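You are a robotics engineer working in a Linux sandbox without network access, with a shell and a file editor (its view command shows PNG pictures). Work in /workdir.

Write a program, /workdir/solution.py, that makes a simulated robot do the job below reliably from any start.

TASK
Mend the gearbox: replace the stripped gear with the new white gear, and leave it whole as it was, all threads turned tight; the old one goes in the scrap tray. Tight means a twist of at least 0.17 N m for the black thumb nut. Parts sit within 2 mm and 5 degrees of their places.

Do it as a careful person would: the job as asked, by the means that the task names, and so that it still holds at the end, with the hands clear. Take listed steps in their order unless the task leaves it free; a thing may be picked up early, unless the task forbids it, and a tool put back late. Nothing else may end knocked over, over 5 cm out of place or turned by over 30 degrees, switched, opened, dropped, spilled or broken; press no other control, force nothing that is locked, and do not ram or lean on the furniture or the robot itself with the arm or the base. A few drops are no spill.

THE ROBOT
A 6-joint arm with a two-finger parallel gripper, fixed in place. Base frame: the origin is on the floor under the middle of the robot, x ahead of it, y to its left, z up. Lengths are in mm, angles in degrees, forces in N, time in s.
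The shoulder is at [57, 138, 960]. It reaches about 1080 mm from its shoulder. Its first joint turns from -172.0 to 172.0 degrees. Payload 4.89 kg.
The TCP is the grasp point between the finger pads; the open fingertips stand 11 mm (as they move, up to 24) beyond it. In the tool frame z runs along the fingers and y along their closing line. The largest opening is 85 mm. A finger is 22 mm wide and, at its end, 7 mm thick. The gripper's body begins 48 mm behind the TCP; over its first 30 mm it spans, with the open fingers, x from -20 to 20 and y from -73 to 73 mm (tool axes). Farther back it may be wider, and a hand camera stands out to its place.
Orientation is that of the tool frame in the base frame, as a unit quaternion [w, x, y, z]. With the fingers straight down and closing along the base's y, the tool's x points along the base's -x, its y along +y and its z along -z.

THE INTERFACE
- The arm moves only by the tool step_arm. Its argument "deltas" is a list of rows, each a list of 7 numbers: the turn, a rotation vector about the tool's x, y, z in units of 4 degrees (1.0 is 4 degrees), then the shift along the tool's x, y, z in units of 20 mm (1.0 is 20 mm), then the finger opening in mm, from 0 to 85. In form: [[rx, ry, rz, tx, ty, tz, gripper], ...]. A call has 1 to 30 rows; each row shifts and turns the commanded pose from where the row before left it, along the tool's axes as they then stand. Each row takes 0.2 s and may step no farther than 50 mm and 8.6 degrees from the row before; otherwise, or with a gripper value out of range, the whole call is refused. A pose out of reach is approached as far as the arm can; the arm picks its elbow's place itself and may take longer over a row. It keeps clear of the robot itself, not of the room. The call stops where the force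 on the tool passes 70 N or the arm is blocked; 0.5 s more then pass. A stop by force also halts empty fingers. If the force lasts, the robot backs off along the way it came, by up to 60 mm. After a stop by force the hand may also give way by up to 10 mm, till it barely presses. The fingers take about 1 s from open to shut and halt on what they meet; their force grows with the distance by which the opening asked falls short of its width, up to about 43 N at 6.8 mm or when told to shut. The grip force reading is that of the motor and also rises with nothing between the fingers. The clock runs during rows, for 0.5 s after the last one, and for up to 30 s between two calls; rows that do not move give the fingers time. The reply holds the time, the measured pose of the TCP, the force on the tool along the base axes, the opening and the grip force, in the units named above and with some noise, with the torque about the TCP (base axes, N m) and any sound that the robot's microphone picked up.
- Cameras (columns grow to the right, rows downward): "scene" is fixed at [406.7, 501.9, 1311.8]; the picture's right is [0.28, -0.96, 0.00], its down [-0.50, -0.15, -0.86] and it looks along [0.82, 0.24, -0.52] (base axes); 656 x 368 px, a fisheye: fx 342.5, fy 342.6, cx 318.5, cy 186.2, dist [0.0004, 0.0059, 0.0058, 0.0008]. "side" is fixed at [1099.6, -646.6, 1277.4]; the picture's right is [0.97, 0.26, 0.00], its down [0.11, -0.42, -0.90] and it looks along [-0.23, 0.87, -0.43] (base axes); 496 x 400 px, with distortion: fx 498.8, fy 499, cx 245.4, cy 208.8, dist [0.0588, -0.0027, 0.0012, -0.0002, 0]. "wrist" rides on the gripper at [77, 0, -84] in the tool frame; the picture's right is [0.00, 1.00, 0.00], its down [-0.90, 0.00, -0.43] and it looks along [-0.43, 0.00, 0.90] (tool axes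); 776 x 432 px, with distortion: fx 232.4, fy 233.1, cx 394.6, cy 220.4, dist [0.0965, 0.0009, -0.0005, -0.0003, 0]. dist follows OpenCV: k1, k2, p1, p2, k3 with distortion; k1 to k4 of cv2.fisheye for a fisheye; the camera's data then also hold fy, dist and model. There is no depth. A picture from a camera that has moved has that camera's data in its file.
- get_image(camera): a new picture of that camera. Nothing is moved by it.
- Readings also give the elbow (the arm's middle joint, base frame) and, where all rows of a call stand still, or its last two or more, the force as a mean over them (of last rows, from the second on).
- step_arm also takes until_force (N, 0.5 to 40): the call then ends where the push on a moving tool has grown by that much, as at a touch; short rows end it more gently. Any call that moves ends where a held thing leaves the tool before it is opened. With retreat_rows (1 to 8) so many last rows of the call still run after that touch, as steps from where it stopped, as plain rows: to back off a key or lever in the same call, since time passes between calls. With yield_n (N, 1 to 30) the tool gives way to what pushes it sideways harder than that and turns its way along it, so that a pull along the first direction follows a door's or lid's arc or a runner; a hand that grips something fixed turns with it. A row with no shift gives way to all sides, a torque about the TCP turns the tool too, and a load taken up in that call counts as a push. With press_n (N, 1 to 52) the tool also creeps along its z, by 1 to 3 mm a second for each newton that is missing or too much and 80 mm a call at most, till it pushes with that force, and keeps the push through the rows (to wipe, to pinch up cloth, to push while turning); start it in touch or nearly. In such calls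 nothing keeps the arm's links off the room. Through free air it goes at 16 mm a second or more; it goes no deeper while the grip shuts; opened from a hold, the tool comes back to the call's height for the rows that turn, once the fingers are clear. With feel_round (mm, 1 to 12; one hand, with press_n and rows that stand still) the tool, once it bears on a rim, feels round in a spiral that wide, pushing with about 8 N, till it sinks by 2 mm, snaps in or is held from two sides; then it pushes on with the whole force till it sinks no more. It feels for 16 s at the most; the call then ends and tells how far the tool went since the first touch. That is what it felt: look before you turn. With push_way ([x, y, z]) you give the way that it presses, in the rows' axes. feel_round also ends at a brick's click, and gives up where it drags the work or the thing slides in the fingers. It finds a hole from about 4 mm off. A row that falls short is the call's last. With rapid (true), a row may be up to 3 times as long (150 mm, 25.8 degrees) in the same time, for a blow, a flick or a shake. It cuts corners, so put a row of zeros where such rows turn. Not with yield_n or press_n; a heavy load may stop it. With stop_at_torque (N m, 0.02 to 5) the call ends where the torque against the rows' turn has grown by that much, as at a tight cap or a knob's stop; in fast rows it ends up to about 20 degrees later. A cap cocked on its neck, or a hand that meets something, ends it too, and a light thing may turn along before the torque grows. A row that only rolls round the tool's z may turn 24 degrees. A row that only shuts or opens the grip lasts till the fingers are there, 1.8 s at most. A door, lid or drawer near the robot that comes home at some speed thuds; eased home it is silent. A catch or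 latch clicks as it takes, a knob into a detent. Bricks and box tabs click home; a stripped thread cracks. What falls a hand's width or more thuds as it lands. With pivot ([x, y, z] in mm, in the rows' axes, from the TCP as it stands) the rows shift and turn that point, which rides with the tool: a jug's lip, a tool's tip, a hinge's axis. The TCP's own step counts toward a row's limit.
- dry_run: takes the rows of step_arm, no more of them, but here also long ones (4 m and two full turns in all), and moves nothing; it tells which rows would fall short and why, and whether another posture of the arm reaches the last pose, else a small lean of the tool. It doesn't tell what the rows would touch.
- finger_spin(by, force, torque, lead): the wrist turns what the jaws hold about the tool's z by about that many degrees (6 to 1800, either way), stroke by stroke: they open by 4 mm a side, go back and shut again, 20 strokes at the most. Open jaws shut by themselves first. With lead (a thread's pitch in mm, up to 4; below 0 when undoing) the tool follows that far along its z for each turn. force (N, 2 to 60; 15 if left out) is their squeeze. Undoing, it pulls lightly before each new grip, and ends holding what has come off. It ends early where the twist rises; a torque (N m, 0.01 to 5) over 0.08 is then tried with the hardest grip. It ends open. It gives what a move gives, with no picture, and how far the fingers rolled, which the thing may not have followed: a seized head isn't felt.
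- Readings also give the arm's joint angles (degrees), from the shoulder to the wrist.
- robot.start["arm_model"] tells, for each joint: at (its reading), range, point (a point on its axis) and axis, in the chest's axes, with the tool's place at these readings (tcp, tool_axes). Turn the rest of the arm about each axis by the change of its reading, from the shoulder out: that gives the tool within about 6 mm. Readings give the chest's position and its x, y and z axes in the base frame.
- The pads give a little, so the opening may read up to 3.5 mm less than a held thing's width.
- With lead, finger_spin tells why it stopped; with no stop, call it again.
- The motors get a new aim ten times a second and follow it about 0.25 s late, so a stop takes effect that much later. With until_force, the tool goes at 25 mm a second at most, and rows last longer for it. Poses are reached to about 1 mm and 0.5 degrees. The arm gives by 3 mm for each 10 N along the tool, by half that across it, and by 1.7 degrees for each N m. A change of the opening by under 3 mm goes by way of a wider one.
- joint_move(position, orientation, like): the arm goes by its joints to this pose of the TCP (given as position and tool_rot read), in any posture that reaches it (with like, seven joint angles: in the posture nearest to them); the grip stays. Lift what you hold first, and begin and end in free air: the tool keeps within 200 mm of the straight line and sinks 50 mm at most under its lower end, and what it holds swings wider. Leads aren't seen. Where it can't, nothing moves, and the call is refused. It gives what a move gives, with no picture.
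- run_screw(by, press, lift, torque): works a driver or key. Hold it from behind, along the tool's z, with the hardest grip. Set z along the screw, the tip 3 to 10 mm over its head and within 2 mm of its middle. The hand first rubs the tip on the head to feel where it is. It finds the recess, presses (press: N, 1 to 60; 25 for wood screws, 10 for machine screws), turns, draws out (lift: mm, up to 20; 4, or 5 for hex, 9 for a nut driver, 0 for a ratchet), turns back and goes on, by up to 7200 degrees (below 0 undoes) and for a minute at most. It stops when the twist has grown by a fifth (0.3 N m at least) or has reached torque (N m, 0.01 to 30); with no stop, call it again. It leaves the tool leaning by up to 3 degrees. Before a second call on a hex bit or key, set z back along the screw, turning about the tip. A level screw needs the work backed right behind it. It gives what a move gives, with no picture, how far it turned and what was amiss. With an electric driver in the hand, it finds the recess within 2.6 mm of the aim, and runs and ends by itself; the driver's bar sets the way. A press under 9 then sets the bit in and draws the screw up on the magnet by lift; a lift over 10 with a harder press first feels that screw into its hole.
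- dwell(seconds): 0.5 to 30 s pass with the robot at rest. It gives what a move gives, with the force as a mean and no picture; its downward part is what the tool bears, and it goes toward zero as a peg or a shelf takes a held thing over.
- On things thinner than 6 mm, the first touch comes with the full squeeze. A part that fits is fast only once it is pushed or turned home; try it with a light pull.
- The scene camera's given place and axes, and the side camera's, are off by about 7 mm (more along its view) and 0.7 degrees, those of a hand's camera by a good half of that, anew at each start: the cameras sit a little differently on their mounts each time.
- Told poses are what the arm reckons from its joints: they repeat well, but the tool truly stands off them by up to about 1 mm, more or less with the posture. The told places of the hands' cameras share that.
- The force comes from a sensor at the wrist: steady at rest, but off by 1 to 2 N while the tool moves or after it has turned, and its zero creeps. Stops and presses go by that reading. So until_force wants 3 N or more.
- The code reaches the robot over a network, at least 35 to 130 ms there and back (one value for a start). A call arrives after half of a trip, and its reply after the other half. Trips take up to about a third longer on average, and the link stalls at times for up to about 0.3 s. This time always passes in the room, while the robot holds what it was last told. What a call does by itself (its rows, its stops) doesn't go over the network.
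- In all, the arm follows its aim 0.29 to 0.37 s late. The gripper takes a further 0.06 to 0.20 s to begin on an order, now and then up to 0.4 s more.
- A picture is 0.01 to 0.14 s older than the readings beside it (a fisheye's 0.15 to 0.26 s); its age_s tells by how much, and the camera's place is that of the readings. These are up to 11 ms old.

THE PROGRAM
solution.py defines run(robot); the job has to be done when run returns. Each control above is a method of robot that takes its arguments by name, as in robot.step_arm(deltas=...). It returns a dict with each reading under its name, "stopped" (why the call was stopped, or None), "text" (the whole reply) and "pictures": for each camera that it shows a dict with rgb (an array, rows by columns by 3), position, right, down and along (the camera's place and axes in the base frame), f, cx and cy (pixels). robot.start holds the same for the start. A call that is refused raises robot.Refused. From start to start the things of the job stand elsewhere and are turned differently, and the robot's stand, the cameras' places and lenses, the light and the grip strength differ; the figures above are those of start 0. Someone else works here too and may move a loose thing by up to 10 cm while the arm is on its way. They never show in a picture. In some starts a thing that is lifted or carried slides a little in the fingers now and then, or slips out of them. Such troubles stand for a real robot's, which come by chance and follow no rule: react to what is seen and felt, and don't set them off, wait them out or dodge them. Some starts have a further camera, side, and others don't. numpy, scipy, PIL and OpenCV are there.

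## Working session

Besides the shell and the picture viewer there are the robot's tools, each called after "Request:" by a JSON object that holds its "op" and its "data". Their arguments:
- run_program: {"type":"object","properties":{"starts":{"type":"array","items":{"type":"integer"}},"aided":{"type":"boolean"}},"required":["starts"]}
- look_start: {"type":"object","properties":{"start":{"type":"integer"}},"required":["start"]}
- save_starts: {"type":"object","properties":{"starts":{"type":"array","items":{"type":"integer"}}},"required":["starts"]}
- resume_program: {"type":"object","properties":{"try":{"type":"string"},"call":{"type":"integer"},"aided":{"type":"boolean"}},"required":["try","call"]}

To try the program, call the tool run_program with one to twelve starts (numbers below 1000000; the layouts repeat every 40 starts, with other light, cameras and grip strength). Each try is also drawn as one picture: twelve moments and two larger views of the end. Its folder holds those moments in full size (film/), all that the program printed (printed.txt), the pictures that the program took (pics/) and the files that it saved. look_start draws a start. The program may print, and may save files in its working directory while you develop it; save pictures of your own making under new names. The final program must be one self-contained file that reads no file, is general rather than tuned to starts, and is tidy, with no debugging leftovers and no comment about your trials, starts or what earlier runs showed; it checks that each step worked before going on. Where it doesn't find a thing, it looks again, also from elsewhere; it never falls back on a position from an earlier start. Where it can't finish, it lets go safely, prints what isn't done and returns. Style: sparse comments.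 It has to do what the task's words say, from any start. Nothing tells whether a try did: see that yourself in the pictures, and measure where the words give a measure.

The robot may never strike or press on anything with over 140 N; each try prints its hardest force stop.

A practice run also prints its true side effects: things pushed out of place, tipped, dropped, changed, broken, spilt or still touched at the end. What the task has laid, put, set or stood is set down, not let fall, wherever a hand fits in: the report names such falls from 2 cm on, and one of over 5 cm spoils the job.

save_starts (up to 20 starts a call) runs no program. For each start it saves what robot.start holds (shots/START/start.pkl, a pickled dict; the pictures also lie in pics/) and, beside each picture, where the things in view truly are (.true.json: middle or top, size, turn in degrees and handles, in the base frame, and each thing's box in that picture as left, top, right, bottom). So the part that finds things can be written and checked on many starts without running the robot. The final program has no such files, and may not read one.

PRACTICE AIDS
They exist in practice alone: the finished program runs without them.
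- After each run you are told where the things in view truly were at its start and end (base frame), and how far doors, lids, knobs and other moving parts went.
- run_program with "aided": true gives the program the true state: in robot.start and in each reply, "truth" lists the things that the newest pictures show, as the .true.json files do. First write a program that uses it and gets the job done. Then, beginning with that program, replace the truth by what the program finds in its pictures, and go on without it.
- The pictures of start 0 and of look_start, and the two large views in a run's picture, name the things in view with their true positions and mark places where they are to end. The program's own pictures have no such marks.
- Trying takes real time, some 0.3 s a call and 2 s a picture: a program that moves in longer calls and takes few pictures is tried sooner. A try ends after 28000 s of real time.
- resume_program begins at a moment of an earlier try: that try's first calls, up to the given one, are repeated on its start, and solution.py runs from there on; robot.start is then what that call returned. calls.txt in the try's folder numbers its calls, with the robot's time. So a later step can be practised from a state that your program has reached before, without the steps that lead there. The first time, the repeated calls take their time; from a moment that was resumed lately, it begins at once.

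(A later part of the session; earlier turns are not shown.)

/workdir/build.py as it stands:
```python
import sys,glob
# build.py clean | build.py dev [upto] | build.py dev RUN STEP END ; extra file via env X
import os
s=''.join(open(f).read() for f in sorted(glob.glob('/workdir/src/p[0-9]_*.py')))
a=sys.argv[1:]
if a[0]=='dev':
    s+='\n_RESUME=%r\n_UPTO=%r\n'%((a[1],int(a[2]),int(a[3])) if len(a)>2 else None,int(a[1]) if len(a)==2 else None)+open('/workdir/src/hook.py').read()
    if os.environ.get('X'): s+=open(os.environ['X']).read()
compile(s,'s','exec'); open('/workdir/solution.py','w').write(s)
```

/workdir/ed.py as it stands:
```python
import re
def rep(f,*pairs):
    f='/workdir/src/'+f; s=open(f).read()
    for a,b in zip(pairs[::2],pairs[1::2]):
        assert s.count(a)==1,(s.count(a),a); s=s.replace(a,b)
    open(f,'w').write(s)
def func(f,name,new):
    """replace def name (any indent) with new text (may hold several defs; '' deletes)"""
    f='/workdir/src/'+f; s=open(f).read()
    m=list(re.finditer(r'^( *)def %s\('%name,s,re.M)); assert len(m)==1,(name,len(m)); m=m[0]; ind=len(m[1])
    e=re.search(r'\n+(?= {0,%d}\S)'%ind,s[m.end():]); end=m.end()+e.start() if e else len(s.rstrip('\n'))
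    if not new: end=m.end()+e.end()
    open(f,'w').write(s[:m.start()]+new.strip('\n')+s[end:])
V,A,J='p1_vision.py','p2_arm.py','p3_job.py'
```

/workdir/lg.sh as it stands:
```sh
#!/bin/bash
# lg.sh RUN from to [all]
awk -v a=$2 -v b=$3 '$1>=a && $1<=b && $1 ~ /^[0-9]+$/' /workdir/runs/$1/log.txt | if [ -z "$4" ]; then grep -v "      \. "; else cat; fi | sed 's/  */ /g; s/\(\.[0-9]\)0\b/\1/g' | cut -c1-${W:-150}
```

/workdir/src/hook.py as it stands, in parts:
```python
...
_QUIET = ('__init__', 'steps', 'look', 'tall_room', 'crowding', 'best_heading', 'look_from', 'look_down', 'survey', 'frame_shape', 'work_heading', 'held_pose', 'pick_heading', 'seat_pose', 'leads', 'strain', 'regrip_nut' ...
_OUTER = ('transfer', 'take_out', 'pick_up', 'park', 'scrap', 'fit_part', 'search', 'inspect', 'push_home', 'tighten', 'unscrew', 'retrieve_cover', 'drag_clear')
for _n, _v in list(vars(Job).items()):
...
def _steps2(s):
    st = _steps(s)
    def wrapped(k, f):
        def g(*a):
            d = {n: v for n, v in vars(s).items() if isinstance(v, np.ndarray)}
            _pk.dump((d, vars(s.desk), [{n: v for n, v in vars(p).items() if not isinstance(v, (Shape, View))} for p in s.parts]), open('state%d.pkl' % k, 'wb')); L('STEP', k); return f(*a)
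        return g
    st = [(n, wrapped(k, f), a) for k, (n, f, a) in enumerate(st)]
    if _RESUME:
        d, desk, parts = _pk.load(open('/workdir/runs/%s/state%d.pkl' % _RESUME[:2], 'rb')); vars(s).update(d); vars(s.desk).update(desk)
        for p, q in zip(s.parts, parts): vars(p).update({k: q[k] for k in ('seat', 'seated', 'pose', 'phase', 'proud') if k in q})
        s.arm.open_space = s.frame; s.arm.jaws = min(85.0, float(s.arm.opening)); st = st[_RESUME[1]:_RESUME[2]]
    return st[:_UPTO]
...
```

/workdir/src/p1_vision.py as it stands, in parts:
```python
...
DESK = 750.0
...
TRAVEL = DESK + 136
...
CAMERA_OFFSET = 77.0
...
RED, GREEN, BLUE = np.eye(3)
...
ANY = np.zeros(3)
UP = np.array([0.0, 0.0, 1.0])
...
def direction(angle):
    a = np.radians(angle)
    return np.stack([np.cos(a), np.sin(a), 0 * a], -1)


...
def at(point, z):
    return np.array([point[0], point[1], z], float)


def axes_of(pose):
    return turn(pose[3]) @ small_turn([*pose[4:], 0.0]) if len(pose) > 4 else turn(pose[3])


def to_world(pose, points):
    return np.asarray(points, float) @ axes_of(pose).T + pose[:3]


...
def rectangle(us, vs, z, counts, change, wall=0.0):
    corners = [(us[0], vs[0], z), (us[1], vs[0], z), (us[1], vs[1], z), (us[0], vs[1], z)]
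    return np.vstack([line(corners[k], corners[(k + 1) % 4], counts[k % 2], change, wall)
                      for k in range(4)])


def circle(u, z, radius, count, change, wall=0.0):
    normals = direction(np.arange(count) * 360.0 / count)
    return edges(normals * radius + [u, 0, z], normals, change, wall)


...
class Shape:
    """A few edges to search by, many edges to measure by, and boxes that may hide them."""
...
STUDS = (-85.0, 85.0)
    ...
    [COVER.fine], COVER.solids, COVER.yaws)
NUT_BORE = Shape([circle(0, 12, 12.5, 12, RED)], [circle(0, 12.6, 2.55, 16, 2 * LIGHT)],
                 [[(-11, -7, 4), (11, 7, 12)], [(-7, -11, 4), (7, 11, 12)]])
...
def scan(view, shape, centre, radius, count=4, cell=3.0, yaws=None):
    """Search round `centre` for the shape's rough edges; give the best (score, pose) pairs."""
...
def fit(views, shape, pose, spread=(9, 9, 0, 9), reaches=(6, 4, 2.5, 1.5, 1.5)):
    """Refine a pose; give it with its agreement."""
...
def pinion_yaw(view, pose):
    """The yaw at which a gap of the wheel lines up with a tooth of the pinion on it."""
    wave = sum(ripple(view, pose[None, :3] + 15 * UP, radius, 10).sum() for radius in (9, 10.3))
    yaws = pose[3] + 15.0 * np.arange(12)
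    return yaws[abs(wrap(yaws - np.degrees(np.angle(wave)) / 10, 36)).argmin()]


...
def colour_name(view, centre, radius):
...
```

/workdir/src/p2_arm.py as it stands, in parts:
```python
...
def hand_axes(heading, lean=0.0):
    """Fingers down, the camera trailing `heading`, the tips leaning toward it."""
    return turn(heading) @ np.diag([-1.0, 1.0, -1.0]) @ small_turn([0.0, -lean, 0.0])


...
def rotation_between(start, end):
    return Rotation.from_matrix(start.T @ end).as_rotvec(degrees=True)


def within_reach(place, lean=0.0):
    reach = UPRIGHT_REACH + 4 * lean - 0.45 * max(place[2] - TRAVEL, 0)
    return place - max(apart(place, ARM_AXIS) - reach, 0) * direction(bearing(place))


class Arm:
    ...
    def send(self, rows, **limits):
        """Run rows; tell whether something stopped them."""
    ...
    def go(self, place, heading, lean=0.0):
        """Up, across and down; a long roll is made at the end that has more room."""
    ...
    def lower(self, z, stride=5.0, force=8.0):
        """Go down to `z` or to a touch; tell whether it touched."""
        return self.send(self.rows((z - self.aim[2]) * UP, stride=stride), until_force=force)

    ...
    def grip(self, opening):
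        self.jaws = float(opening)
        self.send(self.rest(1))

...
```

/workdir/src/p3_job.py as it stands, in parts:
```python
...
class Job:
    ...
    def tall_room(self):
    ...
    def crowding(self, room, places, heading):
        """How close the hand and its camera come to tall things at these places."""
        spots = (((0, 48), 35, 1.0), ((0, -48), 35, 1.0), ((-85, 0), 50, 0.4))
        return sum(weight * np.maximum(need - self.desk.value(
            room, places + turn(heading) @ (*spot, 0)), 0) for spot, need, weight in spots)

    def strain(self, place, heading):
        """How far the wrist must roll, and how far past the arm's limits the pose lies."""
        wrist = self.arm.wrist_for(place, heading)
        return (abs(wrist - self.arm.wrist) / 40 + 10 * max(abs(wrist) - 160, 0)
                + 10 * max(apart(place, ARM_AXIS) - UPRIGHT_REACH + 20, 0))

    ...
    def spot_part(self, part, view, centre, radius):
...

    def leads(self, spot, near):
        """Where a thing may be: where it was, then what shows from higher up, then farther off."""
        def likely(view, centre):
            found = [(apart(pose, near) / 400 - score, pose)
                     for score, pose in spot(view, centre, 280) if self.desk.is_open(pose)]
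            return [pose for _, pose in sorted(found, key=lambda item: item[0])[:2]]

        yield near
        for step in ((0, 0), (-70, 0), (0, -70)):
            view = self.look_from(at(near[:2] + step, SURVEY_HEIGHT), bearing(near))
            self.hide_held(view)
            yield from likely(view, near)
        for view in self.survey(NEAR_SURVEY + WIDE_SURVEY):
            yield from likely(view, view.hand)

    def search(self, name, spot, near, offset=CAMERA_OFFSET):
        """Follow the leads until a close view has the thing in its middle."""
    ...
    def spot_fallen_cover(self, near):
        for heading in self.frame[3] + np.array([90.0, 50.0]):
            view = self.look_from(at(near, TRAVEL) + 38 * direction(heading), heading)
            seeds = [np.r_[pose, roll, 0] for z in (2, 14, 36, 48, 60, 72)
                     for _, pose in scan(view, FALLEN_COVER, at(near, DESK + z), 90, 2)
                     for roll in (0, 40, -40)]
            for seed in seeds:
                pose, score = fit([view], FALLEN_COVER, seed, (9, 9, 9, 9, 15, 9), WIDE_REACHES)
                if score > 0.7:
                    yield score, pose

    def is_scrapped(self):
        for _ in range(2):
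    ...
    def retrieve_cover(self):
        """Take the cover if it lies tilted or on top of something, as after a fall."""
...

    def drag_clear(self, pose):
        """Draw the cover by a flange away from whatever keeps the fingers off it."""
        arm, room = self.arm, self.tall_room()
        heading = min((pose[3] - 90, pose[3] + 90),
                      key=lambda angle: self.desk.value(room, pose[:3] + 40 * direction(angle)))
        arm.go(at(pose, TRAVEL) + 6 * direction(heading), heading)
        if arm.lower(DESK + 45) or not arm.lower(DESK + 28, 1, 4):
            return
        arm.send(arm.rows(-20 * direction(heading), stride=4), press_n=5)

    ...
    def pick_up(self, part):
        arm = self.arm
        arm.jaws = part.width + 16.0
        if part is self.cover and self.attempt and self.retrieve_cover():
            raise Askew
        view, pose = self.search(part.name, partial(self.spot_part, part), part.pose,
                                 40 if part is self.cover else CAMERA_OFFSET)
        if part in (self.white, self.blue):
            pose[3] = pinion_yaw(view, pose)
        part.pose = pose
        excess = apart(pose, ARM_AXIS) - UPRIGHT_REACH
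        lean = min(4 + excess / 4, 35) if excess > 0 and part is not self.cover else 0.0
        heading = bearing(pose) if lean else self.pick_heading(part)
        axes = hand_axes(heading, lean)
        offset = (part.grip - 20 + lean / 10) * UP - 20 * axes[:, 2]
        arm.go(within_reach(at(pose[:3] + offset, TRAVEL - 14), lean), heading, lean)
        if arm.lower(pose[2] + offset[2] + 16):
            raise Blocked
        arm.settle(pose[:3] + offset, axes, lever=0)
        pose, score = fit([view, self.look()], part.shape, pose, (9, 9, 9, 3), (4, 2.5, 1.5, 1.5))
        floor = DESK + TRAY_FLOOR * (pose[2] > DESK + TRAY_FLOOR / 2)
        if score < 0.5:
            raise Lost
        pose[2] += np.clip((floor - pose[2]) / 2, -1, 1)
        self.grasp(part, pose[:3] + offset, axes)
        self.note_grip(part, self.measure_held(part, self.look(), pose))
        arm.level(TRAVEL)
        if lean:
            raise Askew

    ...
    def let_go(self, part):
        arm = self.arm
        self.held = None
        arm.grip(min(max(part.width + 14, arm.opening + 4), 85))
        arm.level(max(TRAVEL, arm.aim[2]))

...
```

```bash
cd /workdir && python - <<'E'
import sys; sys.path.insert(0,'/workdir')
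from ed import *
rep(V,'''NUT_BORE = Shape(''','''OVERTURNED_COVER = Shape(
    [rectangle((-96, 96), (-13, 13), 14, (10, 3), -BLUE)],
    [rectangle((-96, 96), (-13, 13), 14, (24, 6), ANY, np.inf)]
    + [circle(u, 14, 2.75, 12, ANY) for u in STUDS],
    yaws=np.arange(0.0, 180.0, 2.0))
NUT_BORE = Shape(''')
rep(J,'''    def leads(self, spot, near):''','''    def spot_either_side(self, view, centre, radius):
        """The cover, also where it lies overturned and shows no red mark."""
        yield from self.spot_part(self.cover, view, centre, radius)
        for rough, pose in scan(view, OVERTURNED_COVER, at(centre, DESK), radius):
            pose, score = fit([view], OVERTURNED_COVER, pose, (9, 9, 2, 9))
            marks = {colour_name(view, to_world(pose, (u, 0, 14)), 4) for u in (-63, 63)}
            if rough > 0.45 and score > 0.72 and marks == {"grey"}:
                yield score, np.r_[pose, 180, 0]

    def leads(self, spot, near):''',
'''                if score > 0.7:
                    yield score, pose

    def is_scrapped''','''                if score > 0.7 and colour_name(view, to_world(pose, (-63, 0, 3)), 3) != "grey":
                    yield score, pose

    def is_scrapped''',
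'''    def drag_clear(self, pose):''','''    def turn_over(self, pose):
        """Let the cover swing down from a loose grip on one end, and lay it down the other way."""
        arm, room = self.arm, self.tall_room()
        ends = [(pose[:3] + 26 * UP + 90 * direction(h), h) for h in (pose[3], pose[3] + 180)]
        end, heading = min(ends, key=lambda stop: self.crowding(room, *stop) + self.strain(*stop))
        arm.go(at(end, TRAVEL), heading)
        if arm.lower(end[2], 4):
            raise Blocked
        arm.grip(self.cover.width - 0.6 - 0.2 * self.attempt)
        swing = [(0, 150, 0), (40, 195, -20), (50, 195, 30)]
        swing += [(180 * y, 170 * x, 30 * x) for x, y, _ in direction(np.arange(20.0, 91.0, 10.0))]
        rows = []
        for back, up, lean in swing:
            place = within_reach(end - back * direction(heading) + up * UP)
            rows += arm.rows(place - arm.aim,
                             rotation_between(arm.aim_axes, hand_axes(heading, lean)), 10, 4)
        arm.send(rows, until_force=15)
        arm.lower(end[2])
        self.let_go(self.cover)

    def drag_clear(self, pose):''',
'''        if part is self.cover and self.attempt and self.retrieve_cover():
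            raise Askew
        view, pose = self.search(part.name, partial(self.spot_part, part), part.pose,
                                 40 if part is self.cover else CAMERA_OFFSET)
        if part in (self.white, self.blue):
            pose[3] = pinion_yaw(view, pose)
        part.pose = pose
''','''        spot = partial(self.spot_part, part)
        if part is self.cover and self.attempt:
            spot = self.spot_either_side
            if self.retrieve_cover():
                raise Askew
        view, pose = self.search(part.name, spot, part.pose,
                                 40 if part is self.cover else CAMERA_OFFSET)
        if part in (self.white, self.blue):
            pose[3] = pinion_yaw(view, pose)
        part.pose = pose[:4]
        if axes_of(pose)[2, 2] < 0:
            self.turn_over(pose)
            raise Lost
''')
E
sed -i "s/'retrieve_cover', 'drag_clear')/'retrieve_cover', 'drag_clear', 'turn_over')/" src/hook.py
cat > /tmp/x2.py <<'E'

_transfer=Job.transfer
def _transfer3(s,part,put):
    if part is s.cover and put==s.park:
        def gone(p):
            p.seated=False; p.pose=np.array([620,450,860,-5.]); del s.take_out; raise Lost
        s.take_out=gone
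    _transfer(s,part,put)
Job.transfer=_transfer3
E
X=/tmp/x2.py python build.py dev 041_start7838 3 4
```

```text
(no output)
```

Request:
{"op": "resume_program", "data": {"try": "040_start7838", "call": 157, "aided": true}}

```text
start 7838: the program ran to its end; ended at 441 s after 58 calls; force stops 0; side effects: none; picture: runs/044_start7838/film.png
truly, at the start (base frame, mm): gearbox frame middle [620.0, 467.0, 788.0], turned -1.0 degrees; gearbox cover middle [620.0, 467.0, 824.0], turned -1.0 degrees; white gear middle [386.0, 570.0, 768.0], turned 175.0 degrees; blue gear middle [631.0, 467.0, 805.0], turned -1.0 degrees; green gear middle [666.0, 466.0, 809.0], turned -1.0 degrees; black thumb nut middle [535.0, 468.0, 826.0], turned -1.0 degrees; black thumb nut middle [705.0, 466.0, 826.0], turned -1.0 degrees; stripped gear middle [597.0, 469.0, 801.0], turned -1.0 degrees; tray scrap top [693.0, 259.0, 754.0], turned -68.0 degrees; spares tray middle [410.0, 620.0, 754.0], turned -35.0 degrees
truly, at the end (base frame, mm): gearbox frame middle [620.0, 467.0, 788.0], turned -1.0 degrees; gearbox cover middle [579.0, 366.0, 757.0], turned -16.0 degrees; white gear middle [386.0, 570.0, 768.0], turned 175.0 degrees; blue gear middle [631.0, 467.0, 805.0], turned -1.0 degrees; green gear middle [666.0, 466.0, 809.0], turned -1.0 degrees; black thumb nut middle [534.0, 570.0, 756.0], turned -87.0 degrees; black thumb nut middle [717.0, 370.0, 756.0], turned 71.0 degrees; stripped gear middle [597.0, 469.0, 801.0], turned -1.0 degrees; tray scrap top [693.0, 259.0, 754.0], turned -68.0 degrees; scrap tray middle [693.0, 259.0, 760.0], turned -68.0 degrees; wooden piece tray middle [846.0, 401.0, 757.0], turned -41.0 degrees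; white queen middle [770.0, 568.0, 772.0], turned -32.0 degrees; white king middle [782.0, 557.0, 773.0], turned -44.0 degrees; white bishop middle [760.0, 579.0, 771.0], turned -15.0 degrees; white knight middle [748.0, 589.0, 770.0], turned 60.0 degrees; white bishop middle [793.0, 546.0, 771.0], turned -18.0 degrees
16 Blocked @turn_over:1099 ([623.36 534.09 749.81   4.87 180.     0.  ])
39 Lost @pick_up:1165 (cover)
52 Askew @pick_up:1157 (cover)
end 58 441.2
```

```bash
cd /workdir && W=165 ./lg.sh 044_start7838 1 40 all | grep -v "S164.* 0\.[0-6][0-9]*)" | grep -v settle | head -50
```

```text
1 321 . grip 1 (619.8 506.6 884.8) q6 -58.0 F [2.99, 2.11, -3.93] T [-0.25, 0.36, 0.06] o 43.9 0.1 
2 322 . level 1 (620.0 506.5 886.5) q6 -58.0 F [2.8, 2.5, -4.2] T [-0.31, 0.33, 0.06] o 43.9 0.1 
3 323 . go 3 (620.2 505.7 886.3) q6 -58.0 F [3.07, 2.38, -4.18] T [-0.3, 0.37, 0.03] o 43.9 0.1 
4 323 TRUE gearbox frame (620.0, 467.0, 750.0, -1.0, 0)
4 323 TRUE gearbox cover (623.0, 534.0, 750.0, 5.0, 180)
4 323 TRUE white gear (386.0, 570.0, 754.0, 175.0, 0)
4 323 TRUE blue gear (631.0, 467.0, 795.0, -1.0, 0)
4 323 TRUE green gear (666.0, 466.0, 803.0, -1.0, 0)
4 323 TRUE black thumb nut (535.0, 563.0, 750.0, -86.0, 0)
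4 323 TRUE black thumb nut (717.0, 370.0, 750.0, 71.0, 0)
4 323 TRUE stripped gear (597.0, 469.0, 787.0, -1.0, 0)
4 323 = fit (v4) S168 [620.19 467.08 750. -0.47] -> ([619.1 467.87 750.14 -0.87] 0.85)
4 323 = track_frame 90.0 -> v4
5 325 . go 5 (643.6 496.7 886.2) q6 -19.1 F [1.71, 1.24, -2.56] T [-0.16, 0.21, 0.02] o 43.9 0.1 
6 325 = fit (v6) S168 [619.1 467.87 750. -0.87] -> ([619.71 468.13 750.08 -0.88] 0.88)
6 325 = track_frame 50.0 -> v6
6 325 = is_home cover -> False
6 325 > pick_up cover
6 325 > retrieve_cover
7 327 . go 5 (620.1 488.1 886.5) q6 -58.7 F [3.36, 2.42, -3.72] T [-0.31, 0.41, 0.04] o 41.6 0.0 
9 330 . go 5 (645.2 478.9 886.4) q6 -20.3 F [2.07, 1.43, -2.52] T [-0.18, 0.21, 0.03] o 41.6 0.0 
10 330 = retrieve_cover -> False
10 330 > search cover spot_either_side [620. 450. 860. -5.] 40
11 333 . go 4 (630.3 489.2 886.9) q6 -45.2 F [3.02, 1.77, -3.32] T [-0.16, 0.36, 0.06] o 41.6 0.0 
12 333 = fit (v12) S84 [602. 498. 750. 2.] -> ([604.86 498.12 749.61 -0.54] 0.62)
12 333 = fit (v12) S84 [620. 534. 750. 4.] -> ([621.74 535.2 750.52 4.77] 0.97)
13 336 . go 10 (621.2 495.3 886.4) q6 120.7 F [-2.33, -3.01, 3.14] T [0.43, -0.32, -0.1] o 41.6 0.0 
14 336 = fit (v14) S84 [624.74 535.2 750. 4. ] -> ([623.36 534.09 749.81 4.87] 1.0)
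14 336 = fit (v14) S84 [609.74 532.2 750. 4. ] -> ([610.14 532.98 750.06 4.89] 0.62)
14 336 = fit (v14) S84 [639.74 535.2 750. 6. ] -> ([636.78 535.27 750.12 4.9 ] 0.52)
14 336 = search cover spot_either_side [620. 450. 860. -5.] -> (v14 [623.36 534.09 749.81 4.87 180. 0. ])
14 336 > turn_over [623.36 534.09 749.81 4.87 180. 0. ]
15 341 . go 16 (533.2 525.9 885.8) q6 -148.1 F [4.23, 3.35, -5.45] T [-0.41, 0.64, 0.1] o 41.6 0.1 
16 346 . lower 28 (533.6 526.2 808.1) q6 -148.1 F [-0.3, 0.1, 1.4] T [-0.03, -0.08, 0.01] o 41.6 0.3 row 23: the force on the tool changed by as much 
16 346 !! Blocked @turn_over:1099 ([623.36 534.09 749.81 4.87 180. 0. ])
16 346 > drag_clear [623.36 534.09 749.81 4.87]
17 348 . level 4 (533.2 525.9 885.9) q6 -148.1 F [-0.8, 0.1, -0.2] T [-0.01, -0.13, -0.03] o 41.6 0.1 
18 352 . go 16 (623.9 528.0 886.1) q6 118.2 F [-7.36, -6.19, 7.93] T [0.8, -0.98, -0.2] o 41.6 0.1 
19 356 . lower 19 (623.8 527.9 794.6) q6 118.1 F [0.1, 0.0, 0.5] T [0.01, 0.01, 0.04] o 41.6 0.0 
20 360 . lower 18 (624.0 528.2 786.2) q6 118.1 F [0.1, 0.1, 0.5] T [0.01, 0.02, 0.0] o 41.6 0.2 row 13: the force on the tool changed by as much 
21 361 . drag_clear 5 (622.1 547.8 786.1) q6 119.4 F [0.0, -2.7, 6.2] T [-0.04, 0.03, -0.01] o 42.1 0.6 
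22 363 . grip 1 (621.9 548.0 786.1) q6 119.4 F [-0.02, -0.3, 0.07] T [0.0, -0.03, -0.03] o 45.5 0.1 
23 365 . level 4 (621.6 547.9 883.1) q6 119.4 F [-0.4, 0.4, -0.8] T [-0.03, -0.04, -0.06] o 45.5 0.0 
23 365 > pick_up cover
23 365 > retrieve_cover
24 367 . go 10 (622.7 572.0 882.6) q6 -52.9 F [5.35, 4.99, -7.17] T [-0.62, 0.67, 0.12] o 41.6 0.0 
25 367 TRUE gearbox cover (621.0, 552.0, 750.0, 5.0, 180)
25 367 TRUE black thumb nut (534.0, 570.0, 750.0, -87.0, 0)
26 370 . level 1 (623.4 572.3 885.5) q6 -52.9 F [5.3, 5.0, -7.6] T [-0.65, 0.64, 0.11] o 42.1 0.1 
27 372 . go 5 (647.6 563.0 885.8) q6 -15.0 F [4.1, 4.46, -5.75] T [-0.54, 0.51, 0.09] o 42.1 0.0 
```

```bash
cd /workdir && ls -d runs/04* 2>/dev/null | head -30; ls; cat lg.sh; wc -l src/*.py
```

```text
runs/040_start108
runs/040_start109
runs/040_start110
runs/040_start111
runs/040_start1112
runs/040_start2233
runs/040_start3354
runs/040_start4475
runs/040_start5596
runs/040_start6717
runs/040_start7838
runs/040_start8959
runs/041_start7838
runs/042_start7838
runs/043_start7838
runs/044_start7838
build.py
ed.py
final_candidate_1.py
lg.sh
mont.py
pics
rel.py
runs
shots
slips.py
solution.py
src
st.py
start0
stats.py
test_colour.py
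test_flat.py
test_held.py
test_mount.py
tight.py
tr.py
v
#!/bin/bash
# lg.sh RUN from to [all]
awk -v a=$2 -v b=$3 '$1>=a && $1<=b && $1 ~ /^[0-9]+$/' /workdir/runs/$1/log.txt | if [ -z "$4" ]; then grep -v "      \. "; else cat; fi | sed 's/  */ /g; s/\(\.[0-9]\)0\b/\1/g' | cut -c1-${W:-150}
  104 src/ba.py
   31 src/ba2.py
   29 src/cam0.py
   40 src/chaos.py
   25 src/dev.py
   76 src/hook.py
   45 src/lib0.py
   58 src/lib1.py
  455 src/p1_vision.py
  150 src/p2_arm.py
  803 src/p3_job.py
 1816 total
```

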